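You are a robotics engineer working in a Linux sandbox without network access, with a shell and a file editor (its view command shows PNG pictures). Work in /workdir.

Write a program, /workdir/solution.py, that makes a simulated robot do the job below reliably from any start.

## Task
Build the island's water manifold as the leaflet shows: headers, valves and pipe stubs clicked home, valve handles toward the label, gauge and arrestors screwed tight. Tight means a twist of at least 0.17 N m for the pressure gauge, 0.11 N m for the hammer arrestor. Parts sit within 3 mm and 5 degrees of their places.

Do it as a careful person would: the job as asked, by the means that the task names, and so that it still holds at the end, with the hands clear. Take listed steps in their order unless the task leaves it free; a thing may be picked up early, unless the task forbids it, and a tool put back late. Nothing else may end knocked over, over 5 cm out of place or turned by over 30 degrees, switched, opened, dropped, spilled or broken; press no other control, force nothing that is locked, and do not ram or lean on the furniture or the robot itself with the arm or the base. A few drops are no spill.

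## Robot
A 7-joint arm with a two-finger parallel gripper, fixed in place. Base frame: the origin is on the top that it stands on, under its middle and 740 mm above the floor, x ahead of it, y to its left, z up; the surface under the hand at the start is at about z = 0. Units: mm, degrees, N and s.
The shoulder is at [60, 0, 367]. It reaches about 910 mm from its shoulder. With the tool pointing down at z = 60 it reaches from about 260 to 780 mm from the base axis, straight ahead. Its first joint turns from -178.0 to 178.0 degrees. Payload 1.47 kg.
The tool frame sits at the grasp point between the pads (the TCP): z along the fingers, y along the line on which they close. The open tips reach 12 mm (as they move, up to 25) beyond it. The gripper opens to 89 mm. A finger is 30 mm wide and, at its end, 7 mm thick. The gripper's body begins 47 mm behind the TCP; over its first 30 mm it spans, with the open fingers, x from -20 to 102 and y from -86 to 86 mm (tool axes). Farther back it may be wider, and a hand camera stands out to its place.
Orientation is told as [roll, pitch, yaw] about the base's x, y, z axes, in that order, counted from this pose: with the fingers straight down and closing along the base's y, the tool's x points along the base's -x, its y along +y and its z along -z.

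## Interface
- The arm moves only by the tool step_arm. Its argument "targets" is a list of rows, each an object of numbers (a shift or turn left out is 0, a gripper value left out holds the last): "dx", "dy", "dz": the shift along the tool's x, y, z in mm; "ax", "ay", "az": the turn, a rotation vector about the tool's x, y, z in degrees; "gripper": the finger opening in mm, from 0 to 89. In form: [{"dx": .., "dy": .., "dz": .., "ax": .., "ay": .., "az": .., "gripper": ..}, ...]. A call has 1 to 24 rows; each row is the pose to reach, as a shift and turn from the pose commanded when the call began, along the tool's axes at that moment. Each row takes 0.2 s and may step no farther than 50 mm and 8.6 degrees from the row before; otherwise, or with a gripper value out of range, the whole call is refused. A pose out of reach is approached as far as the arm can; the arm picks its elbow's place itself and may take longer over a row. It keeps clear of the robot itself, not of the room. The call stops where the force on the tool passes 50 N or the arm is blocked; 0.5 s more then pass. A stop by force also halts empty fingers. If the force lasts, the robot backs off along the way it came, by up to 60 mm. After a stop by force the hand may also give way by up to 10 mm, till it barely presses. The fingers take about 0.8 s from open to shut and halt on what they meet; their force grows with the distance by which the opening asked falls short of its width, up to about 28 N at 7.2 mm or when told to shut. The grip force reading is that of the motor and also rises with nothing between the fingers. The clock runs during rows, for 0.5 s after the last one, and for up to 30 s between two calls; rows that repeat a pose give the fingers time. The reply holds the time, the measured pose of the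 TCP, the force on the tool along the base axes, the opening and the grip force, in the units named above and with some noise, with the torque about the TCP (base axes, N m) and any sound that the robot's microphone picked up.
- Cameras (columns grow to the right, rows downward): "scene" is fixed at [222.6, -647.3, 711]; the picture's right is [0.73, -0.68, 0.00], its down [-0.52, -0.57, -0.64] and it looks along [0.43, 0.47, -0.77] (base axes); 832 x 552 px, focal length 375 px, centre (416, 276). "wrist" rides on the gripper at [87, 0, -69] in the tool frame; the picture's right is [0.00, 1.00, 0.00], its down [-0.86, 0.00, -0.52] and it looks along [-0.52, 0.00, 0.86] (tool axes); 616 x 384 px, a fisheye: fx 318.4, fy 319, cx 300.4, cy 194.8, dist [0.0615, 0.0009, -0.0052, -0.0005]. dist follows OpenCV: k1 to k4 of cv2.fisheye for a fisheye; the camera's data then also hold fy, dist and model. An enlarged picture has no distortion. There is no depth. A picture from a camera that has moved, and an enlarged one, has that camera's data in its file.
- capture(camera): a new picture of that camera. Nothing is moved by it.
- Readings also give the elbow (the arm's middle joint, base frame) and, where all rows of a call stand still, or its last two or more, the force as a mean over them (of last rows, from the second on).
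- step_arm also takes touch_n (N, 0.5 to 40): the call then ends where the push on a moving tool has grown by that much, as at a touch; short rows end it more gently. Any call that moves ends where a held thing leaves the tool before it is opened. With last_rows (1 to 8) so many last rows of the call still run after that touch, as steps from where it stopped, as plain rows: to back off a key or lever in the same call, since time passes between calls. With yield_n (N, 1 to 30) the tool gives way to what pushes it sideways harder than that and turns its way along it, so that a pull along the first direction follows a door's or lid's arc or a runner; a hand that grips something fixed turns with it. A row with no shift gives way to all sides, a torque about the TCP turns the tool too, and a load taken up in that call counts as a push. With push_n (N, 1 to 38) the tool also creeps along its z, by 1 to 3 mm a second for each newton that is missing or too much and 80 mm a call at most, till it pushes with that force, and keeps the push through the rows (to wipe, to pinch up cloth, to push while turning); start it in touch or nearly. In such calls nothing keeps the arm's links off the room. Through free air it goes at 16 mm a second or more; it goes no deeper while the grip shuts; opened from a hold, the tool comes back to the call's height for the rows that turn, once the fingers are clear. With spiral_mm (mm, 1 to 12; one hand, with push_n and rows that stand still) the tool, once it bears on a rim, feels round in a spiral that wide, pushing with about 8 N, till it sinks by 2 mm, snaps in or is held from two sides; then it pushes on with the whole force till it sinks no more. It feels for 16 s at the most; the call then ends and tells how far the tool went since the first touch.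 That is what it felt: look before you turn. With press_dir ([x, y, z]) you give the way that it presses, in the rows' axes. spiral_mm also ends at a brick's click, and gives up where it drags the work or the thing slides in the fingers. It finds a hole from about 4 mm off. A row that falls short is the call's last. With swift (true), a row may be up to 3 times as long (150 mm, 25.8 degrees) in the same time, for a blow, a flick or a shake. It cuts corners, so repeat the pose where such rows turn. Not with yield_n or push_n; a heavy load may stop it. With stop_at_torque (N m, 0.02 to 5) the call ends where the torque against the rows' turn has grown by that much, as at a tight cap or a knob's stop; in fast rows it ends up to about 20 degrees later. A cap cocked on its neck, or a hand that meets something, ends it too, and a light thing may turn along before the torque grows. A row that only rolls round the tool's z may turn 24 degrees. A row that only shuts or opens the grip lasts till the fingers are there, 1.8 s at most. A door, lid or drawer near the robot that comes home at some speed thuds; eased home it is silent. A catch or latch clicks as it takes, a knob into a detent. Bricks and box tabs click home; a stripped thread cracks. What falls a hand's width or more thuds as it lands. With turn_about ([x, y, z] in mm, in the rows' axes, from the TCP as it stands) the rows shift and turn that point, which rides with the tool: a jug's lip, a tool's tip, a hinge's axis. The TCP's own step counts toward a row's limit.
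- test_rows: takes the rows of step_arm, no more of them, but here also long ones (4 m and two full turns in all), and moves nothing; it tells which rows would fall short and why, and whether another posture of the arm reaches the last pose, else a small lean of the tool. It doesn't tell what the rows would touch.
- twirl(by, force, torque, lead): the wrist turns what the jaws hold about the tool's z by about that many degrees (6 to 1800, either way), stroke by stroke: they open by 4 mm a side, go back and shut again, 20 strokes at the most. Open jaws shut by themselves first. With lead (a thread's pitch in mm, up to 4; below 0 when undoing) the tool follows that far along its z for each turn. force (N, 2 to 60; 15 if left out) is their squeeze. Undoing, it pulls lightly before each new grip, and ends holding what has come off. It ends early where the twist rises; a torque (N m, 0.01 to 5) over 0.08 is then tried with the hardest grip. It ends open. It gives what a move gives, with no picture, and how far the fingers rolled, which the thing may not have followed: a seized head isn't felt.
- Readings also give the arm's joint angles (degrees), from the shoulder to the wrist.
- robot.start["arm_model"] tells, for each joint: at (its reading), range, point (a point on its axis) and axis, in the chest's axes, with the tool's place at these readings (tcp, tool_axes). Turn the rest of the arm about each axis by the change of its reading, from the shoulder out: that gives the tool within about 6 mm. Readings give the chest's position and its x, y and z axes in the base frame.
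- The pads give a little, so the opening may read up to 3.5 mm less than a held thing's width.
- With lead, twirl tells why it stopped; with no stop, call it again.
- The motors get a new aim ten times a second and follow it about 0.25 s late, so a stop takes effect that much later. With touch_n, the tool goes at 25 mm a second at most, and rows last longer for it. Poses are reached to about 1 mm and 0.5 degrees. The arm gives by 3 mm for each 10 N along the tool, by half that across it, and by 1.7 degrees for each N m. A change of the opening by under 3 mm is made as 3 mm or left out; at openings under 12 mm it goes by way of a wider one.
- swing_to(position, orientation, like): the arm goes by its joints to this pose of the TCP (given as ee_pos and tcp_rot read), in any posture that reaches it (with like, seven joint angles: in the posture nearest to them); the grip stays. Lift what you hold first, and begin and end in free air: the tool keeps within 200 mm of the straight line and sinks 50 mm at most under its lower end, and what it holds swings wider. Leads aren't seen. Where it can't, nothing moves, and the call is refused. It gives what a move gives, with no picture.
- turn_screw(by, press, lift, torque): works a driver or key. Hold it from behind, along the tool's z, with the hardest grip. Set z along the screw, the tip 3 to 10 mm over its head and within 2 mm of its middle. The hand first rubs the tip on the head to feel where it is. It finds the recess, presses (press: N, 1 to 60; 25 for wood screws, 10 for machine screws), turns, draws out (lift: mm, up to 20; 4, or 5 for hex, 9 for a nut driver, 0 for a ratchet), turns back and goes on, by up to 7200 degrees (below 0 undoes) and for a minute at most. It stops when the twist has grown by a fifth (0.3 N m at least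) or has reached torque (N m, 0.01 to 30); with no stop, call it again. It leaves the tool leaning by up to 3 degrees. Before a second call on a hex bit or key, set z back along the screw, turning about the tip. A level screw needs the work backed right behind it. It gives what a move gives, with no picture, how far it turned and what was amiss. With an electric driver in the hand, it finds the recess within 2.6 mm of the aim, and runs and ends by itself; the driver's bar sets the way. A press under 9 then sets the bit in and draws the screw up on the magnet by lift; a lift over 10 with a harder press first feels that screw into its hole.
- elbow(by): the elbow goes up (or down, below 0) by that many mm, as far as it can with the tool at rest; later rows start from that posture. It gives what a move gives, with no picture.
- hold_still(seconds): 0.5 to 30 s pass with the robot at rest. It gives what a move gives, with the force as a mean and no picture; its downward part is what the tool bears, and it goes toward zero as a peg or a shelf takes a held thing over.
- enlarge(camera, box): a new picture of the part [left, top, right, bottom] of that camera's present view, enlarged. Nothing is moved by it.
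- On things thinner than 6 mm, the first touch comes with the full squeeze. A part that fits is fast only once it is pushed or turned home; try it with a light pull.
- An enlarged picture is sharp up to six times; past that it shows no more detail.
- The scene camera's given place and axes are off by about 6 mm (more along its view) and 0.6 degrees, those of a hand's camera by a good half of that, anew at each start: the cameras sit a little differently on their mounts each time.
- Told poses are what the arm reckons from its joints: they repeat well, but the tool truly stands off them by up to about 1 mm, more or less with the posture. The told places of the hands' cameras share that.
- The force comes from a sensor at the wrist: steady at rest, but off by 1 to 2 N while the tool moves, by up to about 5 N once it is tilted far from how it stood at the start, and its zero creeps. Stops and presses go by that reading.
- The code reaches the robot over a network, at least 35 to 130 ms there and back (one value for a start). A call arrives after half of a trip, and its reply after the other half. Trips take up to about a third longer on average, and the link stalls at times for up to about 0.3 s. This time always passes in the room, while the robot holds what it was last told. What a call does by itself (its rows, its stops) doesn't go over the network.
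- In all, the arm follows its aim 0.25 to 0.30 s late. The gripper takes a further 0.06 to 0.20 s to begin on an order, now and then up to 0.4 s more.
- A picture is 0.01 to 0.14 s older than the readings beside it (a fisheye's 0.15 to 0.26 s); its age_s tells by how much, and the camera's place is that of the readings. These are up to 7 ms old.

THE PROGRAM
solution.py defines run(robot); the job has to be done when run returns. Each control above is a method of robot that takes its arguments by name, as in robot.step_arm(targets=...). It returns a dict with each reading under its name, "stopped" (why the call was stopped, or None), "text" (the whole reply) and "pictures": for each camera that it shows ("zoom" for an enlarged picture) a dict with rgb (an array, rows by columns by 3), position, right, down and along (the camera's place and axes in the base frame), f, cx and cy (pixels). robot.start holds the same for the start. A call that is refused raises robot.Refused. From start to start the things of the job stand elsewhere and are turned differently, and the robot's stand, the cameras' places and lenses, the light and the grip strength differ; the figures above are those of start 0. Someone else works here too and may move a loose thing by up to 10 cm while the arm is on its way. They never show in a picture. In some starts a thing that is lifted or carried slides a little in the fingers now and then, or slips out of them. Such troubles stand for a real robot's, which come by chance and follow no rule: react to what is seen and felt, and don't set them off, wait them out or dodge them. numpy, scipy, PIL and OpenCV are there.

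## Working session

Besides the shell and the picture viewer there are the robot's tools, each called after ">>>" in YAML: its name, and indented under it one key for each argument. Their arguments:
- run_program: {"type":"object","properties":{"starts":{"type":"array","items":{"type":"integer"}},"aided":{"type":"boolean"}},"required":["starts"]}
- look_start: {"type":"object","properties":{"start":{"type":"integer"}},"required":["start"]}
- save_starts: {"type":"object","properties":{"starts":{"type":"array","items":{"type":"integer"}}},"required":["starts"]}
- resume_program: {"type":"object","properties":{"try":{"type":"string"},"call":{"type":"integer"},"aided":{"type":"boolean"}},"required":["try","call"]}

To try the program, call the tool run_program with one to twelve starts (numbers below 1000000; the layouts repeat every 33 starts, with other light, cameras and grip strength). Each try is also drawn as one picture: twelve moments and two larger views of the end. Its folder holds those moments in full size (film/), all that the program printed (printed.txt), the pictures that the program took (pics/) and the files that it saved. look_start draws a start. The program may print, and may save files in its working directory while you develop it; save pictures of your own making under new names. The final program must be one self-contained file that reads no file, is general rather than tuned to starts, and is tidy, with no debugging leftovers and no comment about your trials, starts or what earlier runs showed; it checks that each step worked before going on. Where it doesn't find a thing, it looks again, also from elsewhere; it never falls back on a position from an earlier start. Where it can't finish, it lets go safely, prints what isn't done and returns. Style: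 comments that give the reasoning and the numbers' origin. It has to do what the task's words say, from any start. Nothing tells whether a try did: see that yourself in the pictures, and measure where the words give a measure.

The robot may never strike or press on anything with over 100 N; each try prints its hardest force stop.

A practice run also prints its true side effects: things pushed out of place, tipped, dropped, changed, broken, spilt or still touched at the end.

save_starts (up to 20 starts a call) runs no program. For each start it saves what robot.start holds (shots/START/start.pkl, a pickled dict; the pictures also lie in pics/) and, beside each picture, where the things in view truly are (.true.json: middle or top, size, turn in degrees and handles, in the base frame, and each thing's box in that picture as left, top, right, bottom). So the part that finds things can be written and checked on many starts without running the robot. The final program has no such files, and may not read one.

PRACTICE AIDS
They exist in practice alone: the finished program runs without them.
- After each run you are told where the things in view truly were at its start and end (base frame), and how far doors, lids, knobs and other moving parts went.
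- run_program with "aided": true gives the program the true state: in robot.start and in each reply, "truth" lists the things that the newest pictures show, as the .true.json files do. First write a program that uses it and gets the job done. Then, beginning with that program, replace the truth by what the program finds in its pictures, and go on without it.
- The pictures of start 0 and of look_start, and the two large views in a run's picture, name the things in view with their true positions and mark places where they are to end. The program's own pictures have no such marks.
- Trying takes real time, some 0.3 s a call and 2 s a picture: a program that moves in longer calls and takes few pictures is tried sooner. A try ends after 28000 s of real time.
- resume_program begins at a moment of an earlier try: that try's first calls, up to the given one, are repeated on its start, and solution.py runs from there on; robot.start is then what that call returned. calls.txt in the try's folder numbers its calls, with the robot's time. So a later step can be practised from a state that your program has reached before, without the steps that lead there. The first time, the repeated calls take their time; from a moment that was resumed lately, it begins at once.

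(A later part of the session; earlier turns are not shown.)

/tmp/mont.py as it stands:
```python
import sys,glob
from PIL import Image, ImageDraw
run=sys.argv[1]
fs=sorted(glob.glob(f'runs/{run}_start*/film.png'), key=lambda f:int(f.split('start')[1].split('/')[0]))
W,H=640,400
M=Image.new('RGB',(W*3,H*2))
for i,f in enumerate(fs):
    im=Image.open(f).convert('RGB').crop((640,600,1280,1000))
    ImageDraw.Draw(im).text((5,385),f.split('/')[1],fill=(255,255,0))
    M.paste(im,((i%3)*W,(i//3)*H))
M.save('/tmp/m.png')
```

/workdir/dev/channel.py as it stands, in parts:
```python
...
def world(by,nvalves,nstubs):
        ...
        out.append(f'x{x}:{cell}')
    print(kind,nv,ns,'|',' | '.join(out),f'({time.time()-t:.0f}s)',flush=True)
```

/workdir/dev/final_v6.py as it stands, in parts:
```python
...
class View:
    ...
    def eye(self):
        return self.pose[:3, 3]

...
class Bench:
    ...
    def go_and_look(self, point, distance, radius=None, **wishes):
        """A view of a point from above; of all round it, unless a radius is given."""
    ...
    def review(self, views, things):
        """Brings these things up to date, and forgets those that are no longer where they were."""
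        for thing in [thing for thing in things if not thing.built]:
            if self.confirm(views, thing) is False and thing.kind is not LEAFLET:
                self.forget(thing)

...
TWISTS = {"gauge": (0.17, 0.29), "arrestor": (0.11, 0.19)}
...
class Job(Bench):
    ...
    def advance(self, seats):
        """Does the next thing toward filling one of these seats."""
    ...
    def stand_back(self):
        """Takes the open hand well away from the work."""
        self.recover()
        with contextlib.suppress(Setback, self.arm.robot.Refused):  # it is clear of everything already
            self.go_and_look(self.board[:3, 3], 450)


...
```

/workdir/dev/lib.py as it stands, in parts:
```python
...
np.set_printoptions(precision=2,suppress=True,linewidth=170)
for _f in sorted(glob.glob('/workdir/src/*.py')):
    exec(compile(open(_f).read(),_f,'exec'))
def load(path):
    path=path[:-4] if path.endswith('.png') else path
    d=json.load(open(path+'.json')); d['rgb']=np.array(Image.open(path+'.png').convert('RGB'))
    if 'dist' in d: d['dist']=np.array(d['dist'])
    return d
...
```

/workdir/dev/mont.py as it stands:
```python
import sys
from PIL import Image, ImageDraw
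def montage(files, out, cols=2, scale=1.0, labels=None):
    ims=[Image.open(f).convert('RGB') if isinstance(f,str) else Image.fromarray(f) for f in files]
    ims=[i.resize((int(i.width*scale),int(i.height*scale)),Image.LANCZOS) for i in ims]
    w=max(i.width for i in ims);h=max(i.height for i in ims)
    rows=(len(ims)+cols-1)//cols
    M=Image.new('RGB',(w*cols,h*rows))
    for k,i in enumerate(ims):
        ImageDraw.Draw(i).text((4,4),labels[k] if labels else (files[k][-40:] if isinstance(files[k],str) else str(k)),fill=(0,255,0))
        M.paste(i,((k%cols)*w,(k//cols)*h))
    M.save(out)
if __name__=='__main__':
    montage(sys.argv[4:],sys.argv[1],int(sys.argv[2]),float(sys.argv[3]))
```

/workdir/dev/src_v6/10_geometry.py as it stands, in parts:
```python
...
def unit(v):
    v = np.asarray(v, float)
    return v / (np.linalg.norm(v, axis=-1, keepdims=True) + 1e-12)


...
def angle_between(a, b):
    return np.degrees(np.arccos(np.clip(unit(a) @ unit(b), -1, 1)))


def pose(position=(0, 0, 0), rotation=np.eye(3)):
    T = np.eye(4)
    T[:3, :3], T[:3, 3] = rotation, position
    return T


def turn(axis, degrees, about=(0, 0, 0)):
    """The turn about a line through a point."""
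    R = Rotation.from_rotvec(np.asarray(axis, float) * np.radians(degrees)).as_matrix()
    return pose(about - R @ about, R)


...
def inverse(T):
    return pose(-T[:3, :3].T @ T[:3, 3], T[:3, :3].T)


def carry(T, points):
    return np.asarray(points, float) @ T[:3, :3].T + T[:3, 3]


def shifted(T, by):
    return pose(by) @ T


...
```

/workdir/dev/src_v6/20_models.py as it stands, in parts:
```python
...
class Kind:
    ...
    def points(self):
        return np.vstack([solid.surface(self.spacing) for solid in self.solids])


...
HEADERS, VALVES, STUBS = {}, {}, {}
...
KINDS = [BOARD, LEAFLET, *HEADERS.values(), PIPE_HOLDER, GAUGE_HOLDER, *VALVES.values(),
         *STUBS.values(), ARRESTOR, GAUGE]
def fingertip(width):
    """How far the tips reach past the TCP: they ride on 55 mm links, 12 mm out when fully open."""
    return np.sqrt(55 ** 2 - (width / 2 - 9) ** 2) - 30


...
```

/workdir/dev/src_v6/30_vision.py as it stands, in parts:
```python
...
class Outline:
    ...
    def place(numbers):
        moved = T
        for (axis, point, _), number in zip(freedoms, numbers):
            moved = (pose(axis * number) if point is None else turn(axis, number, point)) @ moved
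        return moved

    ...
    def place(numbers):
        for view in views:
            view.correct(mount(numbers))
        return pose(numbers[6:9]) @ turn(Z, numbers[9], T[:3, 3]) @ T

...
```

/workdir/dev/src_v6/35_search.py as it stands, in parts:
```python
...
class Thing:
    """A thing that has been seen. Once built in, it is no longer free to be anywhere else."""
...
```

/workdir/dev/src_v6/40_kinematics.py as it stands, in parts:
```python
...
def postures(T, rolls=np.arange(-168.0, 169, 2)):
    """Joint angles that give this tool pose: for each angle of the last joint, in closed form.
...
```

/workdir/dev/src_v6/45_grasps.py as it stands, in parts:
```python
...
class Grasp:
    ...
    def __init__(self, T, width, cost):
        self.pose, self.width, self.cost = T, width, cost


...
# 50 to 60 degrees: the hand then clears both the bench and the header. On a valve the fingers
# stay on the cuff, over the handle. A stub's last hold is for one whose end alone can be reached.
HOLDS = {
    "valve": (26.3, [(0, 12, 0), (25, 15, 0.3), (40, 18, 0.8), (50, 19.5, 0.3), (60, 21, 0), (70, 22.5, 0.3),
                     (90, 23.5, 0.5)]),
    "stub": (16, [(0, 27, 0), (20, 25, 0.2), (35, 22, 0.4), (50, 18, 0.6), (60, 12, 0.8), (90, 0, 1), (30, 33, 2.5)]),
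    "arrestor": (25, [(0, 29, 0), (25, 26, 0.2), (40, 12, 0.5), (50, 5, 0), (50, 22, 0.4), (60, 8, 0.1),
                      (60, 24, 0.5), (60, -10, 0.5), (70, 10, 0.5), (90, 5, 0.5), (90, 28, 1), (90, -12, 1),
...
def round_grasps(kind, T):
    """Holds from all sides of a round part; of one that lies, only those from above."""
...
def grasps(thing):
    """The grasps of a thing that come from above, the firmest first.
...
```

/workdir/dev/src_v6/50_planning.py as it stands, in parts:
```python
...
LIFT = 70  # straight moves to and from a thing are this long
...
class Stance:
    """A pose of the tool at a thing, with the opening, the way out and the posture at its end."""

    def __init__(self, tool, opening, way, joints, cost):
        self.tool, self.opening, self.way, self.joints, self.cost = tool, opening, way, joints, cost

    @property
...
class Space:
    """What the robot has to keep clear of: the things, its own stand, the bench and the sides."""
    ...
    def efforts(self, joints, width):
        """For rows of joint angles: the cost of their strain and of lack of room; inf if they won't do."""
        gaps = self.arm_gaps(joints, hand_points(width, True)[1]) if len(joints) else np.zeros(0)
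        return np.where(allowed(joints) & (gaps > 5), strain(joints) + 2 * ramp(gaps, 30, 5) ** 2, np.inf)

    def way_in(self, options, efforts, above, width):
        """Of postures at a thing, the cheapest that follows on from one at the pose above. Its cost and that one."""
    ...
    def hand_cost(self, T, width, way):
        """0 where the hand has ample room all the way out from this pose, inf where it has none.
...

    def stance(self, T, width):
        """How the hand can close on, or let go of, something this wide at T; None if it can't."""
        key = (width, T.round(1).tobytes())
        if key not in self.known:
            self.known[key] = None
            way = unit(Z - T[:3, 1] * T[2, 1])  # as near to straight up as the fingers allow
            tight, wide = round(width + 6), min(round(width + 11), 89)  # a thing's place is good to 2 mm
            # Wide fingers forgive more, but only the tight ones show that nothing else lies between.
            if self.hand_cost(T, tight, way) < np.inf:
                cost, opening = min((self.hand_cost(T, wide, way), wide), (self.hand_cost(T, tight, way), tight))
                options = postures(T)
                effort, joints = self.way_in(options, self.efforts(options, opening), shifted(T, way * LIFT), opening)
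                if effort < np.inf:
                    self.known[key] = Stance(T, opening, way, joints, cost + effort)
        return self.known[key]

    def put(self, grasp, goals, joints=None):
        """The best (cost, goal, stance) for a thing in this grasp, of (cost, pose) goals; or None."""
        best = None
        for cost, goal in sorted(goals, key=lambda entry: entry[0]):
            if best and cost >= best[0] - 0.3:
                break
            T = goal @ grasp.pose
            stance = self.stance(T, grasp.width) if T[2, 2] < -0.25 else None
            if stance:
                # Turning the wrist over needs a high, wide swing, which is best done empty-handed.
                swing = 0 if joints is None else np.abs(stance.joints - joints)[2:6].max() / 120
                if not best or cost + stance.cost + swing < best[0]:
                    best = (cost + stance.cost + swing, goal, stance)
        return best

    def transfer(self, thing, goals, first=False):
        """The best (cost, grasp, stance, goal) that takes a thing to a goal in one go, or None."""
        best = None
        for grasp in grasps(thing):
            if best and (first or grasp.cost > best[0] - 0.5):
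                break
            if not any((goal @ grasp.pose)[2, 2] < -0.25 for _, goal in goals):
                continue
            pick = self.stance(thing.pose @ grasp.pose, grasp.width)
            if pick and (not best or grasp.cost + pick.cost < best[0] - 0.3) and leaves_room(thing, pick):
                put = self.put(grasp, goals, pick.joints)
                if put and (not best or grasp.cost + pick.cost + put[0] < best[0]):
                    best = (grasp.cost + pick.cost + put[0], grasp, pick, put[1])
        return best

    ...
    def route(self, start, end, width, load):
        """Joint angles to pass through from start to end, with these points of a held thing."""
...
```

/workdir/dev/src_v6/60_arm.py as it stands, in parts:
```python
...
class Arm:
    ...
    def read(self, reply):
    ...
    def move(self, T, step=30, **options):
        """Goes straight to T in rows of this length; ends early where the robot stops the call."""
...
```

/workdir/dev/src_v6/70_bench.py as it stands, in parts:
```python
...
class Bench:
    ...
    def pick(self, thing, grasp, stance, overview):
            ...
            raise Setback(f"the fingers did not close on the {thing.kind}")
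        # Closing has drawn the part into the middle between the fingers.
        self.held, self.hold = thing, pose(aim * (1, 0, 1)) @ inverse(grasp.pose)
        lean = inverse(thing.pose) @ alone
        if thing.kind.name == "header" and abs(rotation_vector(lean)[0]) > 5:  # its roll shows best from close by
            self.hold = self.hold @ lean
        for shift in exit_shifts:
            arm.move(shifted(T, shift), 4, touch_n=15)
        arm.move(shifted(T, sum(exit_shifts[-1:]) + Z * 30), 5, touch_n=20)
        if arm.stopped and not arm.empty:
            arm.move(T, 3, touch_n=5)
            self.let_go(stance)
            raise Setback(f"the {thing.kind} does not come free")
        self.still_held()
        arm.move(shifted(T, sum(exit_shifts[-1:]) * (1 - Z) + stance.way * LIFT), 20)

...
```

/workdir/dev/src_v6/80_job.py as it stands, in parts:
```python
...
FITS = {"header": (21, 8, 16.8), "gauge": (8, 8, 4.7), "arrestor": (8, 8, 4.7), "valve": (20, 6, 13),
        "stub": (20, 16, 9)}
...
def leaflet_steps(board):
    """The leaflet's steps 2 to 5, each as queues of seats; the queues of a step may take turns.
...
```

View /tmp/s.png

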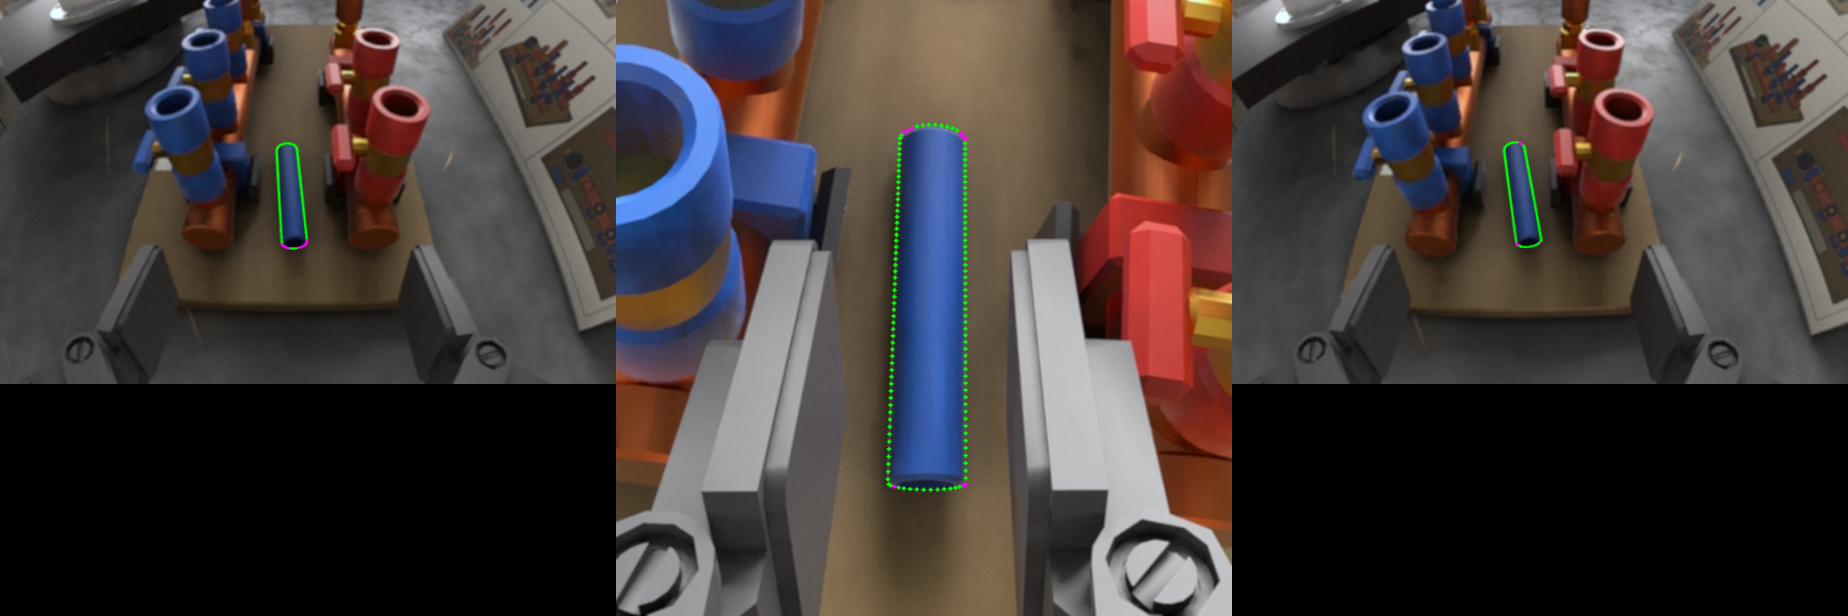

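```bash
cd /workdir && cat > /tmp/flat.py <<'E'
import sys,time
from channel import *
import channel
by=float(sys.argv[1]); ns=int(sys.argv[2])
board,things=world(by,5,ns); kind=STUBS['blue']; sp=Space(things); B=inverse(board.pose)
# deepest board-x that the pads' edge reaches at the stub's equator
def reach(y,yaw,slant,mode):
    best=None
    for x in np.arange(150,40,-2.):
        th=Thing(kind,board.pose@pose((x,y,0))@turn(Z,90+yaw)@kind.rests[1])
        channel.HOLDS['stub']=(16,[(slant,0,0)]); ok=None
        for g in round_grasps(kind,th.pose):
            T=th.pose@g.pose
            if g.width!=16 or (B@T)[0,2]>0: continue
            way={'up':unit(Z-T[:3,1]*T[2,1]),'back':-T[:3,2]}[mode]
            if sp.hand_cost(T,22,way)<np.inf:
                o=postures(T)
                if len(o) and sp.way_in(o,sp.efforts(o,22),shifted(T,way*LIFT),22)[0]<np.inf:
                    tip=carry(B@T,Z*fingertip(16)); e=tip[0]+(tip[2]-8.6)*np.tan(np.radians(slant)); ok=min(ok or 999,e)
        if ok is None and best is not None: break
        best=ok or best
    return f'{best:4.0f}' if best else '   -'
for y,yaw in ((-8,0),(0,0),(5,0),(10,0),(15,0),(20,0),(28,0),(15,8),(5,-8),(15,20),(5,-20)):
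    print(f'y{y:3d} yaw{yaw:3d}',' | '.join(f's{s}: '+reach(y,yaw,s,'up')+reach(y,yaw,s,'back') for s in (40,30,20)),flush=True)
E
time (dev/py /tmp/flat.py -160 1 > /tmp/f1.txt & dev/py /tmp/flat.py -260 4 > /tmp/f2.txt & wait); cat /tmp/f1.txt; echo; cat /tmp/f2.txt
```

```text
y -8 yaw  0 s40:  155 155 | s30:  152 152 | s20:  148   -
y  0 yaw  0 s40:  128 123 | s30:  126 120 | s20:  125 120
y  5 yaw  0 s40:  128 125 | s30:  124 122 | s20:  121 118
y 10 yaw  0 s40:  143 118 | s30:  138 118 | s20:  134 115
y 15 yaw  0 s40:  129 125 | s30:  120 120 | s20:  118 118
y 20 yaw  0 s40:  135 123 | s30:  130 122 | s20:  126 122
y 28 yaw  0 s40:    -   - | s30:  156 156 | s20:  154   -
y 15 yaw  8 s40:  133 125 | s30:  126 126 | s20:  126 126
y  5 yaw -8 s40:  132 125 | s30:  130 124 | s20:  129 124
y 15 yaw 20 s40:  139 135 | s30:  138 138 | s20:  137   -
y  5 yaw-20 s40:  142 135 | s30:  142 138 | s20:  139 137

y -8 yaw  0 s40:  155   - | s30:    -   - | s20:    -   -
y  0 yaw  0 s40:  128 123 | s30:  156   - | s20:    -   -
y  5 yaw  0 s40:  128 125 | s30:  124   - | s20:    -   -
y 10 yaw  0 s40:  142 118 | s30:  138   - | s20:    -   -
y 15 yaw  0 s40:  147 124 | s30:  124   - | s20:    -   -
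y 20 yaw  0 s40:  143 130 | s30:  130   - | s20:    -   -
y 28 yaw  0 s40:    -   - | s30:    -   - | s20:    -   -
y 15 yaw  8 s40:  141 132 | s30:  126   - | s20:    -   -
y  5 yaw -8 s40:  132 125 | s30:  130   - | s20:    -   -
y 15 yaw 20 s40:  139   - | s30:    -   - | s20:    -   -
y  5 yaw-20 s40:  142 135 | s30:  142 151 | s20:  151   -
real	1m7.051s
user	1m43.663s
sys	0m0.077s
```

```bash
cd /workdir && cat > /tmp/r2.py <<'E'
from lib import *
import lib
lib.note=lambda *a,**k:None
P,ts,mount,grey=pickle.load(open('/tmp/sv_083_start953212.pkl','rb'))
things=[Thing(KINDS[i],T) for i,T in ts if KINDS[i].name not in FITS]; board=things[0]; board.built=True
steps=leaflet_steps(board); seats=[s for qs in steps for q in qs for s in q]
for s in seats[:11]:
    s.part=Thing(s.kind,s.pose,True); things.append(s.part)
kind=STUBS['blue']; B=inverse(board.pose); sp=Space(things)
for x,y,yaw in ((101.6,9,5.3),(97,12.9,8.4),(104,1,0)):
  th=Thing(kind,board.pose@pose((x,y,0.6))@turn(Z,90+yaw)@kind.rests[1]); print(x,y,yaw)
  for slant in (40,35,30):
    for h in (17,21,24,27,30,33):
      lib.HOLDS['stub']=(16,[(slant,h,0)]); out=[]
      for mode in ('up','back'):
        res=[]
        for g in round_grasps(kind,th.pose):
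            T=th.pose@g.pose
            if g.width!=16 or (B@T)[0,2]>0: continue
            way={'up':unit(Z-T[:3,1]*T[2,1]),'back':-T[:3,2]}[mode]
            c=sp.hand_cost(T,22,way)
            if c<np.inf:
                o=postures(T); e=sp.way_in(o,sp.efforts(o,22),shifted(T,way*LIFT),22)[0]
                tip=carry(inverse(th.pose)@T,Z*fingertip(16)); ov=40-h-np.hypot(*tip[:2])*np.tan(np.radians(slant))
                put=sp.put(g,seats[11].goals)
                res.append(f'ov{ov:.0f} g{g.cost:.1f} h{c:.1f} e{e:.1f} p{put[0] if put else 99:.1f}')
        out.append(', '.join(res))
      print(f'  s{slant} h{h}: UP {out[0]} || BACK {out[1]}')
E
time dev/py /tmp/r2.py
```

```text
101.6 9 5.3
  s40 h17: UP  || BACK ov18 g0.9 h2.3 e0.7 p0.2, ov15 g2.2 h1.5 e0.9 p0.3
  s40 h21: UP  || BACK ov14 g0.9 h1.9 e0.7 p0.2, ov11 g2.2 h0.7 e0.9 p0.3
  s40 h24: UP  || BACK ov11 g0.9 h1.4 e0.7 p0.3, ov8 g2.2 h0.4 e0.9 p0.3
  s40 h27: UP  || BACK ov8 g0.9 h1.1 e0.7 p0.2, ov5 g2.2 h1.9 e0.2 p0.3, ov5 g2.2 h0.3 e0.9 p0.3
  s40 h30: UP ov2 g2.2 h1.0 e1.0 p0.3 || BACK ov5 g0.9 h0.8 e0.7 p0.2, ov2 g2.2 h1.6 e0.2 p0.3, ov2 g2.2 h0.2 e0.9 p0.3
  s40 h33: UP ov-1 g2.2 h0.1 e1.0 p0.2 || BACK ov2 g0.9 h0.7 e0.7 p0.2, ov-1 g2.2 h1.2 e0.2 p0.2, ov-1 g2.2 h0.1 e0.9 p0.2
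  s35 h17: UP  || BACK ov16 g2.2 h1.0 e0.9 p0.2
  s35 h21: UP  || BACK ov14 g1.0 h1.8 e0.7 p0.2, ov12 g2.2 h0.6 e0.9 p0.2
  s35 h24: UP  || BACK ov11 g1.0 h1.6 e0.7 p0.2, ov9 g2.2 h0.2 e0.9 p0.2
  s35 h27: UP  || BACK ov8 g1.0 h1.1 e0.7 p0.2, ov6 g2.2 h1.8 e0.3 p0.2, ov6 g2.2 h0.3 e0.9 p0.2
  s35 h30: UP ov3 g2.2 h0.5 e0.9 p0.2 || BACK ov5 g1.0 h0.8 e0.7 p0.2, ov3 g2.2 h1.6 e0.3 p0.2, ov3 g2.2 h0.1 e0.9 p0.2
  s35 h33: UP ov0 g2.2 h0.2 e0.9 p0.2 || BACK ov2 g1.0 h0.5 e0.7 p0.2, ov0 g2.2 h0.7 e0.3 p0.2, ov0 g2.2 h0.2 e0.9 p0.2
  s30 h17: UP  || BACK ov17 g2.2 h0.9 e1.0 p0.2
  s30 h21: UP  || BACK ov15 g1.0 h1.9 e0.8 p0.3, ov13 g2.2 h0.4 e1.0 p0.2
  s30 h24: UP ov10 g2.2 h2.2 e0.9 p0.2 || BACK ov12 g1.0 h1.3 e0.8 p0.2, ov10 g2.2 h0.2 e1.0 p0.2
  s30 h27: UP ov7 g2.2 h0.6 e0.9 p0.2 || BACK ov9 g1.0 h0.9 e0.8 p0.2, ov7 g2.2 h1.9 e0.3 p0.2, ov7 g2.2 h0.2 e1.0 p0.2
  s30 h30: UP ov4 g2.2 h0.1 e0.9 p0.2 || BACK ov6 g1.0 h0.7 e0.8 p0.2, ov4 g2.2 h1.2 e0.3 p0.2, ov4 g2.2 h0.1 e1.0 p0.2
  s30 h33: UP ov1 g2.2 h0.2 e0.8 p0.2 || BACK ov3 g1.0 h0.6 e0.8 p0.2, ov1 g2.2 h0.5 e0.3 p0.2, ov1 g2.2 h0.2 e1.0 p0.2
97 12.9 8.4
  s40 h17: UP  || BACK 
  s40 h21: UP  || BACK 
  s40 h24: UP  || BACK ov8 g2.2 h1.7 e0.9 p0.3
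  s40 h27: UP  || BACK ov5 g2.2 h1.0 e0.9 p0.3
  s40 h30: UP ov2 g2.2 h3.4 e1.0 p0.3 || BACK ov2 g2.2 h0.9 e0.9 p0.3
  s40 h33: UP ov-1 g2.2 h3.0 e1.0 p0.2 || BACK ov-1 g2.2 h0.4 e0.9 p0.2
  s35 h17: UP  || BACK 
  s35 h21: UP  || BACK 
  s35 h24: UP  || BACK ov9 g2.2 h1.7 e0.9 p0.2
  s35 h27: UP ov6 g2.2 h3.5 e0.9 p0.2 || BACK ov6 g2.2 h1.5 e0.9 p0.2
  s35 h30: UP  || BACK ov3 g2.2 h0.8 e0.9 p0.2
  s35 h33: UP ov0 g2.2 h1.6 e0.9 p0.2 || BACK ov0 g2.2 h0.5 e1.0 p0.2
  s30 h17: UP  || BACK 
  s30 h21: UP  || BACK 
  s30 h24: UP ov10 g2.2 h3.5 e0.9 p0.2 || BACK ov10 g2.2 h2.7 e1.0 p0.2
  s30 h27: UP ov7 g2.2 h2.7 e0.9 p0.2 || BACK ov7 g2.2 h1.7 e1.0 p0.2
  s30 h30: UP ov4 g2.2 h1.6 e0.9 p0.2 || BACK ov4 g2.2 h1.0 e1.0 p0.2
  s30 h33: UP ov1 g2.2 h0.9 e0.9 p0.2 || BACK ov1 g2.2 h0.4 e1.0 p0.2
104 1 0
  s40 h17: UP  || BACK ov15 g2.2 h0.7 e0.2 p0.3
  s40 h21: UP ov14 g0.9 h1.8 e0.4 p0.2 || BACK ov14 g0.9 h1.8 e0.5 p0.2, ov11 g2.2 h0.5 e0.2 p0.3
  s40 h24: UP ov11 g0.9 h1.2 e0.4 p0.3 || BACK ov11 g0.9 h1.2 e0.5 p0.3, ov8 g2.2 h0.5 e0.2 p0.3
  s40 h27: UP ov8 g0.9 h0.7 e0.4 p0.2 || BACK ov8 g0.9 h0.7 e0.5 p0.2, ov5 g2.2 h0.1 e0.2 p0.3
  s40 h30: UP ov5 g0.9 h0.6 e0.4 p0.2 || BACK ov5 g0.9 h0.6 e0.5 p0.2, ov2 g2.2 h0.5 e0.2 p0.3
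  s40 h33: UP ov2 g0.9 h0.2 e0.4 p0.2 || BACK ov2 g0.9 h0.2 e0.5 p0.2, ov-1 g2.2 h0.2 e0.2 p0.2
  s35 h17: UP  || BACK ov16 g2.2 h0.7 e0.2 p0.2
  s35 h21: UP ov14 g1.0 h1.5 e0.4 p0.2 || BACK ov14 g1.0 h1.5 e0.5 p0.2, ov12 g2.2 h0.6 e0.2 p0.2
  s35 h24: UP ov11 g1.0 h1.0 e0.4 p0.2 || BACK ov11 g1.0 h1.0 e0.7 p0.2, ov9 g2.2 h0.3 e0.3 p0.2
  s35 h27: UP ov8 g1.0 h0.6 e0.4 p0.2 || BACK ov8 g1.0 h0.6 e0.7 p0.2, ov6 g2.2 h0.3 e0.3 p0.2
  s35 h30: UP ov5 g1.0 h0.5 e0.4 p0.2 || BACK ov5 g1.0 h0.5 e0.7 p0.2, ov3 g2.2 h0.4 e0.3 p0.2
  s35 h33: UP ov2 g1.0 h0.2 e0.4 p0.2 || BACK ov2 g1.0 h0.2 e0.7 p0.2, ov0 g2.2 h0.1 e0.3 p0.2
  s30 h17: UP ov19 g1.0 h2.6 e0.4 p0.2 || BACK ov19 g1.0 h2.6 e0.7 p0.2, ov17 g2.2 h0.9 e0.3 p0.2
  s30 h21: UP ov15 g1.0 h1.4 e0.4 p0.3 || BACK ov15 g1.0 h1.4 e0.7 p0.3, ov13 g2.2 h0.5 e0.3 p0.2
  s30 h24: UP ov12 g1.0 h0.8 e0.4 p0.2 || BACK ov12 g1.0 h0.8 e0.7 p0.2, ov10 g2.2 h0.1 e0.3 p0.2
  s30 h27: UP ov9 g1.0 h0.6 e0.4 p0.2 || BACK ov9 g1.0 h0.6 e0.7 p0.2, ov7 g2.2 h0.5 e0.3 p0.2
  s30 h30: UP ov6 g1.0 h0.2 e0.4 p0.2 || BACK ov6 g1.0 h0.2 e0.7 p0.2, ov4 g2.2 h0.2 e0.3 p0.2
  s30 h33: UP ov3 g1.0 h0.4 e0.4 p0.2 || BACK ov3 g1.0 h0.4 e0.7 p0.2, ov1 g2.2 h0.4 e0.3 p0.2
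real	0m8.403s
user	0m8.679s
sys	0m0.056s
```

```bash
cd /workdir && cat dev/edit.py dev/build.py && cat > /tmp/e.py <<'E'
def sub(f,a,b):
    p='/workdir/src/'+f; s=open(p).read(); assert s.count(a)==1,(f,a,s.count(a)); open(p,'w').write(s.replace(a,b))
sub('45_grasps.py',"""# stay on the cuff, over the handle. A stub's last hold is for one whose end alone can be reached.
""","""# stay on the cuff, over the handle. A stub's last two holds are for one whose end alone can be
# reached; of one that lies, the slanting pads then cover the last 9 or 5 mm.
""")
sub('45_grasps.py',"""(60, 12, 0.8), (90, 0, 1), (30, 33, 2.5)]),""","""(60, 12, 0.8), (90, 0, 1),
                  (30, 26, 1.5), (30, 30, 4)]),""")
sub('50_planning.py','''    def __init__(self, tool, opening, way, joints, cost):
        self.tool, self.opening, self.way, self.joints, self.cost = tool, opening, way, joints, cost
''','''    def __init__(self, tool, opening, way, joints, cost, roofed):
        self.tool, self.opening, self.way, self.joints, self.cost = tool, opening, way, joints, cost
        self.roofed = roofed  # the hand has no room to rise here
''')
sub('50_planning.py','''    def stance(self, T, width):
        """How the hand can close on, or let go of, something this wide at T; None if it can't."""
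        key = (width, T.round(1).tobytes())
''','''    def stance(self, T, width, roofed=False):
        """How the hand can close on, or let go of, something this wide at T; None if it can't."""
        key = (width, roofed, T.round(1).tobytes())
''')
sub('50_planning.py','''            way = unit(Z - T[:3, 1] * T[2, 1])  # as near to straight up as the fingers allow
''','''            # The way out is back along the fingers, or else as near to straight up as they allow.
            way = -T[:3, 2] if roofed else unit(Z - T[:3, 1] * T[2, 1])
''')
sub('50_planning.py','Stance(T, opening, way, joints, cost + effort)','Stance(T, opening, way, joints, cost + effort + roofed, roofed)')
sub('50_planning.py','''        best = None
        for grasp in grasps(thing):
            if best and (first or''','''        best, lying_stub = None, thing.kind.name == "stub" and abs(thing.pose[2, 2]) < 0.2
        for grasp in grasps(thing):
            if best and (first or''')
sub('50_planning.py','''            pick = self.stance(thing.pose @ grasp.pose, grasp.width)
''','''            pick = self.stance(thing.pose @ grasp.pose, grasp.width)
            if lying_stub and not pick:  # between the rows, the fingers can still pass under the handles
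                pick = self.stance(thing.pose @ grasp.pose, grasp.width, roofed=True)
''')
sub('70_bench.py','''        arm.move(shifted(T, sum(exit_shifts[-1:]) + Z * 30), 5, touch_n=20)
''','''        arm.move(shifted(T, sum(exit_shifts[-1:]) + (stance.way if stance.roofed else Z) * 30), 5, touch_n=20)
''')
E
python3 /tmp/e.py && grep -n "Stance(" src/*.py && cat > /tmp/r3.py <<'E'
from lib import *
import lib,time
lib.note=lambda *a,**k:None
P,ts,mount,grey=pickle.load(open('/tmp/sv_083_start953212.pkl','rb'))
things=[Thing(KINDS[i],T) for i,T in ts if KINDS[i].name not in FITS]; board=things[0]; board.built=True
steps=leaflet_steps(board); seats=[s for qs in steps for q in qs for s in q]
for s in seats[:11]:
    s.part=Thing(s.kind,s.pose,True); things.append(s.part)
kind=STUBS['blue']; B=inverse(board.pose)
stubs=[Thing(KINDS[i],T) for i,T in ts if KINDS[i].name=='stub']
print([(str(t.kind),t.place.round()) for t in stubs])
sp=Space(things+stubs)
for x,y,yaw in ((101.6,9,5.3),(97,12.9,8.4),(104,1,0),(95,10,0),(90,10,0),(90,5,-5),(110,20,10),(120,0,-15),(130,10,20),(150,10,50)):
    t=time.time()
    th=Thing(kind,board.pose@pose((x,y,0.6))@turn(Z,90+yaw)@kind.rests[1]); pl=sp.transfer(th,seats[11].goals)
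    if not pl: print(x,y,yaw,None); continue
    c,g,st,goal=pl; tip=carry(g.pose,Z*fingertip(16)); sl=angle_between(g.pose[:3,2],Z); sl=min(sl,180-sl)
    put=sp.put(g,seats[11].goals,st.joints)
    r=sp.route(st.joints,put[2].joints,14,carry(inverse(g.pose),kind.points[::4]))
    print(x,y,yaw,f'cost {c:.1f} w{g.width} slant {sl:.0f} h {abs(tip[2]):.0f} ov {40-abs(tip[2])-np.hypot(*tip[:2])*np.tan(np.radians(sl)):.0f} roofed {st.roofed}',st.joints.round(),'route',r and len(r),f'{time.time()-t:.0f}s')
E
dev/py /tmp/r3.py
```

```text
def sub(f,a,b):
    f='/workdir/src/'+f; s=open(f).read(); assert s.count(a)==1,(f,s.count(a),a); open(f,'w').write(s.replace(a,b))
def between(f,a,b,new):
    """replace from the start of a up to (not including) b"""
    f='/workdir/src/'+f; s=open(f).read(); assert s.count(a)==1,(f,s.count(a),a); i=s.index(a); j=s.index(b,i+1) if b else len(s); open(f,'w').write(s[:i]+new+s[j:])
import sys,glob,re
src=''.join(open(f).read() for f in sorted(glob.glob('/workdir/src/*.py')))
if 'final' in sys.argv:
    src=''.join(l for l in src.splitlines(True) if '#DBG' not in l)
    src=re.sub(r'\n{4,}','\n\n\n',src)
    src=re.sub(r'\n{2,}(# -{20,}\n# \w)',r'\n\n\n\1',src)
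    src=re.sub(r'\n{3,}( +\S)',r'\n\n\1',src)
open('/workdir/solution.py','w').write(src); compile(src,'s','exec'); print(len(src.splitlines()),'lines')
src/50_planning.py:126:                    self.known[key] = Stance(T, opening, way, joints, cost + effort + roofed, roofed)
[('blue stub', array([739., -65.,  47.])), ('blue stub', array([ 687., -151.,   46.])), ('blue stub', array([ 633., -236.,   46.])), ('red stub', array([ 713., -108.,   46.])), ('red stub', array([ 660., -193.,   46.]))]
101.6 9 5.3 cost 5.9 w16 slant 35 h 22 ov 13 roofed True [ -41.   55.   27.   92.   -1.   89. -154.] route 3 2s
97 12.9 8.4 cost 7.8 w16 slant 35 h 22 ov 11 roofed True [ -49.   57.   35.   94.   -5.   88. -160.] route 3 2s
104 1 0 cost 4.0 w16 slant 35 h 22 ov 13 roofed False [ -46.   42.   28.  111.    6.   81. -154.] route 3 2s
95 10 0 cost 5.3 w16 slant 35 h 22 ov 13 roofed True [ -42.   52.   25.   97.    3.   85. -154.] route 3 2s
90 10 0 cost 7.3 w16 slant 30 h 26 ov 10 roofed True [ -45.   59.   28.   90.    1.   91. -152.] route 3 2s
90 5 -5 cost 8.4 w16 slant 30 h 26 ov 8 roofed True [ -35.   55.   15.   89.    9.   93. -148.] route 3 3s
110 20 10 None
120 0 -15 None
130 10 20 cost 4.0 w16 slant 50 h 18 ov 14 roofed False [-19.  30.   3. 115.  12.  74.  -2.] route 2 3s
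150 10 50 cost 3.9 w16 slant 50 h 18 ov 14 roofed False [ 11.  38. -20. 105.  10.  81. 156.] route 2 2s
```

```bash
cd /workdir && cat src/05_debug.py && sed -n 1052,1060p runs/083_start953212/calls.txt
```

```text
import numpy as np, pickle, time, traceback, os, resource  #DBG
_LOG = {}  #DBG
np.set_printoptions(precision=1, suppress=True, linewidth=200)  #DBG
def note(*a, to="log.txt"):  #DBG
    if to not in _LOG: _LOG[to] = open(to, "w")  #DBG
    print(*[f"{x:.2f}" if isinstance(x, float) else str(x) for x in a], file=_LOG[to], flush=True)  #DBG
_N = [0, None, None, None]  #DBG
def trace(arm, control, k, r, aim):  #DBG
    o = {a: b for a, b in k.items() if a not in ("targets", "position", "orientation", "like", "seconds", "press_dir")}  #DBG
    x = {a: str(b)[:90] for a, b in r.items() if b and (a in ("stopped", "heard") or a.startswith("out of"))}  #DBG
    note(r["t"], control, len(k.get("targets", "")) or "", o or "", arm.tool[:3, 3], "e", (arm.tool - aim)[:3, 3], "F", arm.force, "M", (arm.torque * 100).round(), "w", arm.width, "q", arm.joints.round().astype(int), x or "", to="trace.txt")  #DBG
    if x: note("   !", r["t"], control, o or "", x)  #DBG
    _N[0] = r["t"]  #DBG
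def off(A, B):  #DBG
    return f"d={B[:3, 3] - A[:3, 3]} r={rotation_vector(B @ inverse(A))}"  #DBG
def record(tag, arm, views, kind, T, others, fitted, met):  #DBG
    number = lambda solids: next(i for i, k in enumerate(KINDS) if k.solids is solids)  #DBG
    pickle.dump(dict(tag=tag, t=_N[0], cams={c.name: (c.mount, c.grey) for c in (arm.wrist, arm.scene)}, kind=KINDS.index(kind), T=T, fitted=fitted, met=met, others=[(number(s), P) for s, P in others], width=arm.width, truth=_N[2], drift=_N[3], tool=arm.tool,  #DBG
                     views=[(np.array(v.picture["position"]), np.array(v.picture["along"]), v.picture["f"], int(v.picture["rgb"][::16, ::16].sum()), v.carrier, v.state) for v in views]), open("fits.pkl", "ab"))  #DBG
def guarded(f):  #DBG
    def g(robot):  #DBG
        try: (resumed if os.path.exists("/workdir/RESUME") else f)(robot)  #DBG
        except Exception: note(traceback.format_exc()); print("CRASH", traceback.format_exc()[-300:])  #DBG
        note("END t", _N[0], "cpu", time.process_time(), "MB", resource.getrusage(0).ru_maxrss // 1024)  #DBG
    return g  #DBG
def resumed(robot):  #DBG
    path, script = open("/workdir/RESUME").read().split("\n", 1)  #DBG
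    class Again:  #DBG
        start = dict(robot.hold_still(seconds=0.5), pictures={c: robot.capture(camera=c)["pictures"][c] for c in ("wrist", "scene")})  #DBG
        def __getattr__(self, name): return getattr(robot, name)  #DBG
    d, job = pickle.load(open(path, "rb")), Job(Again())  #DBG
    for c in (job.arm.wrist, job.arm.scene): c.mount, c.grey = d["cams"][c.name]  #DBG
    for i, T, built, clicked in d["things"]: job.things.append(Thing(KINDS[i], T, built)); job.things[-1].clicked = clicked  #DBG
    job.traces, steps = d["traces"], leaflet_steps(job.things[0])  #DBG
    seats = [s for qs in steps for q in qs for s in q]  #DBG
    for s, (part, done) in zip(seats, d["seats"]): s.part, s.done = part and job.things[part], done  #DBG
    exec(script, dict(globals(), job=job, steps=steps, seats=seats, arm=job.arm))  #DBG
def keep_look(job, view, tag=""):  #DBG
    ok, png = cv2.imencode(".png", np.uint8(view.picture["rgb"]))  #DBG
    pack = lambda ts: [(KINDS.index(t.kind), t.pose, t.built, t.fallen) for t in ts]  #DBG
    pickle.dump(dict(tag=tag, t=_N[0], png=png, picture={k: v for k, v in view.picture.items() if k != "rgb"}, tool=view.carrier, width=job.arm.width, mount=job.arm.wrist.mount, grey=job.arm.wrist.grey, things=pack(job.things), phantoms=pack(job.phantoms)), open("looks.pkl", "ab"))  #DBG
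    return view  #DBG
1052 1690.2 s swing_to
1053 1691.2 s hold_still
1054 1691.3 s enlarge
1055 1693.2 s swing_to
1056 1694.2 s hold_still
1057 1694.3 s enlarge
1058 1701.1 s swing_to
1059 1702.1 s hold_still
1060 1702.2 s capture
```

```bash
cd /workdir && cat > /tmp/mk.py <<'E'
from lib import *
P,ts,mount,grey=pickle.load(open('/tmp/sv_083_start953212.pkl','rb'))
things=[Thing(KINDS[i],T) for i,T in ts if KINDS[i].name not in FITS]; board=things[0]; board.built=True
steps=leaflet_steps(board); seats=[s for qs in steps for q in qs for s in q]
for s in seats[:11]:
    s.part=Thing(s.kind,s.pose,True); s.part.clicked=s.kind.name not in TWISTS; s.done=True; things.append(s.part); print(s.kind,s.part.place)
things+=[Thing(KINDS[i],T) for i,T in ts if KINDS[i].name=='stub' and abs(T[1,3]+151)>10]
pickle.dump(dict(cams={'wrist':(mount,grey),'scene':(np.eye(4),np.ones(3))},traces=[],things=[(KINDS.index(t.kind),t.pose,t.built,t.clicked) for t in things],seats=[(s.part and things.index(s.part),s.done) for s in seats]),open('/workdir/dev/state_953212.pkl','wb'))
E
dev/py /tmp/mk.py && cat > RESUME <<'E'
/workdir/dev/state_953212.pkl
job.scene_usable = False
stubs = [t for t in job.things if t.kind.name == "stub" and not t.built]
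job.review([job.go_and_look(np.array([687., -151, 40]), 330)], stubs)
job.traces[:] = [job.board[:3, 3] * (1, 1, 0)]
for _ in range(4):
    if not seats[11].done: job.advance([seats[11]])
job.stand_back()
print(seats[11].done, seats[11].setbacks, seats[11].trouble)
E
cp RESUME dev/resume_953212.txt; python3 dev/build.py
```

```text
blue header [262.4  42.7  41.3]
red header [359.7  87.6  41.3]
gauge [179.7 125.4  88.8]
arrestor [229.2  75.9 112.3]
arrestor [300.3 147.  112.3]
blue valve [270.2  34.9  92.3]
blue valve [312.6  -7.5  92.3]
blue valve [355.1 -50.   92.3]
red valve [383.7  63.5  92.3]
red valve [426.1  21.1  92.3]
blue stub [270.2  34.9 142.3]
2922 lines
```

>>> resume_program:
  try: "083_start953212"
  call: 1059

```text
start 953212: the program ran to its end; ended at 1921 s after 125 calls; force stops 0; side effects: none; picture: runs/084_start953212/film.png
truly, at the start (base frame, mm): cold header middle [140.0, 290.0, 31.0], turned 47.0 degrees; hot header middle [80.0, 354.0, 20.0], turned -136.0 degrees; hammer arrestor middle [16.0, 487.0, 13.0], turned -7.0 degrees; hammer arrestor middle [83.0, 544.0, 13.0], turned -151.0 degrees; pressure gauge middle [259.0, 284.0, 26.0], turned 120.0 degrees; blue valve middle [462.0, 105.0, 13.0], turned 23.0 degrees; blue valve middle [398.0, -285.0, 13.0], turned -63.0 degrees; blue valve middle [574.0, 39.0, 13.0], turned -57.0 degrees; red valve middle [664.0, -32.0, 13.0], turned -40.0 degrees; red valve middle [279.0, -104.0, 15.0], turned 51.0 degrees; blue pipe stub middle [632.0, -236.0, 48.0], turned -32.0 degrees; blue pipe stub middle [685.0, -151.0, 48.0], turned -32.0 degrees; blue pipe stub middle [738.0, -66.0, 48.0], turned -32.0 degrees; red pipe stub middle [658.0, -193.0,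 48.0], turned -32.0 degrees; red pipe stub middle [711.0, -108.0, 48.0], turned -32.0 degrees; manifold leaflet middle [527.0, 292.0, 133.0], turned -45.0 degrees
truly, at the end (base frame, mm): cold header middle [261.0, 43.0, 52.0], turned -45.0 degrees; hot header middle [357.0, 89.0, 52.0], turned -45.0 degrees; hammer arrestor middle [228.0, 77.0, 109.0], turned 109.0 degrees; hammer arrestor middle [299.0, 147.0, 109.0], turned -9.0 degrees; pressure gauge middle [178.0, 126.0, 86.0], turned 56.0 degrees; blue valve middle [305.0, -13.0, 93.0], turned -46.0 degrees; blue valve middle [263.0, 30.0, 93.0], turned -44.0 degrees; blue valve middle [347.0, -55.0, 94.0], turned -43.0 degrees; red valve middle [376.0, 58.0, 93.0], turned -44.0 degrees; red valve middle [418.0, 16.0, 93.0], turned -46.0 degrees; blue pipe stub middle [311.0, -8.0, 143.0], turned 146.0 degrees; blue pipe stub middle [454.0, -61.0, 19.0], turned -76.0 degrees; blue pipe stub middle [268.0, 35.0, 143.0], turned -148.0 degrees; red pipe stub middle [659.0, -193.0, 48.0], turned -33.0 degrees; red pipe stub middle [712.0, -108.0, 48.0], turned -33.0 degrees; manifold leaflet middle [527.0, 292.0, 133.0], turned -45.0 degrees
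True 2 the part slipped out of the fingers
```

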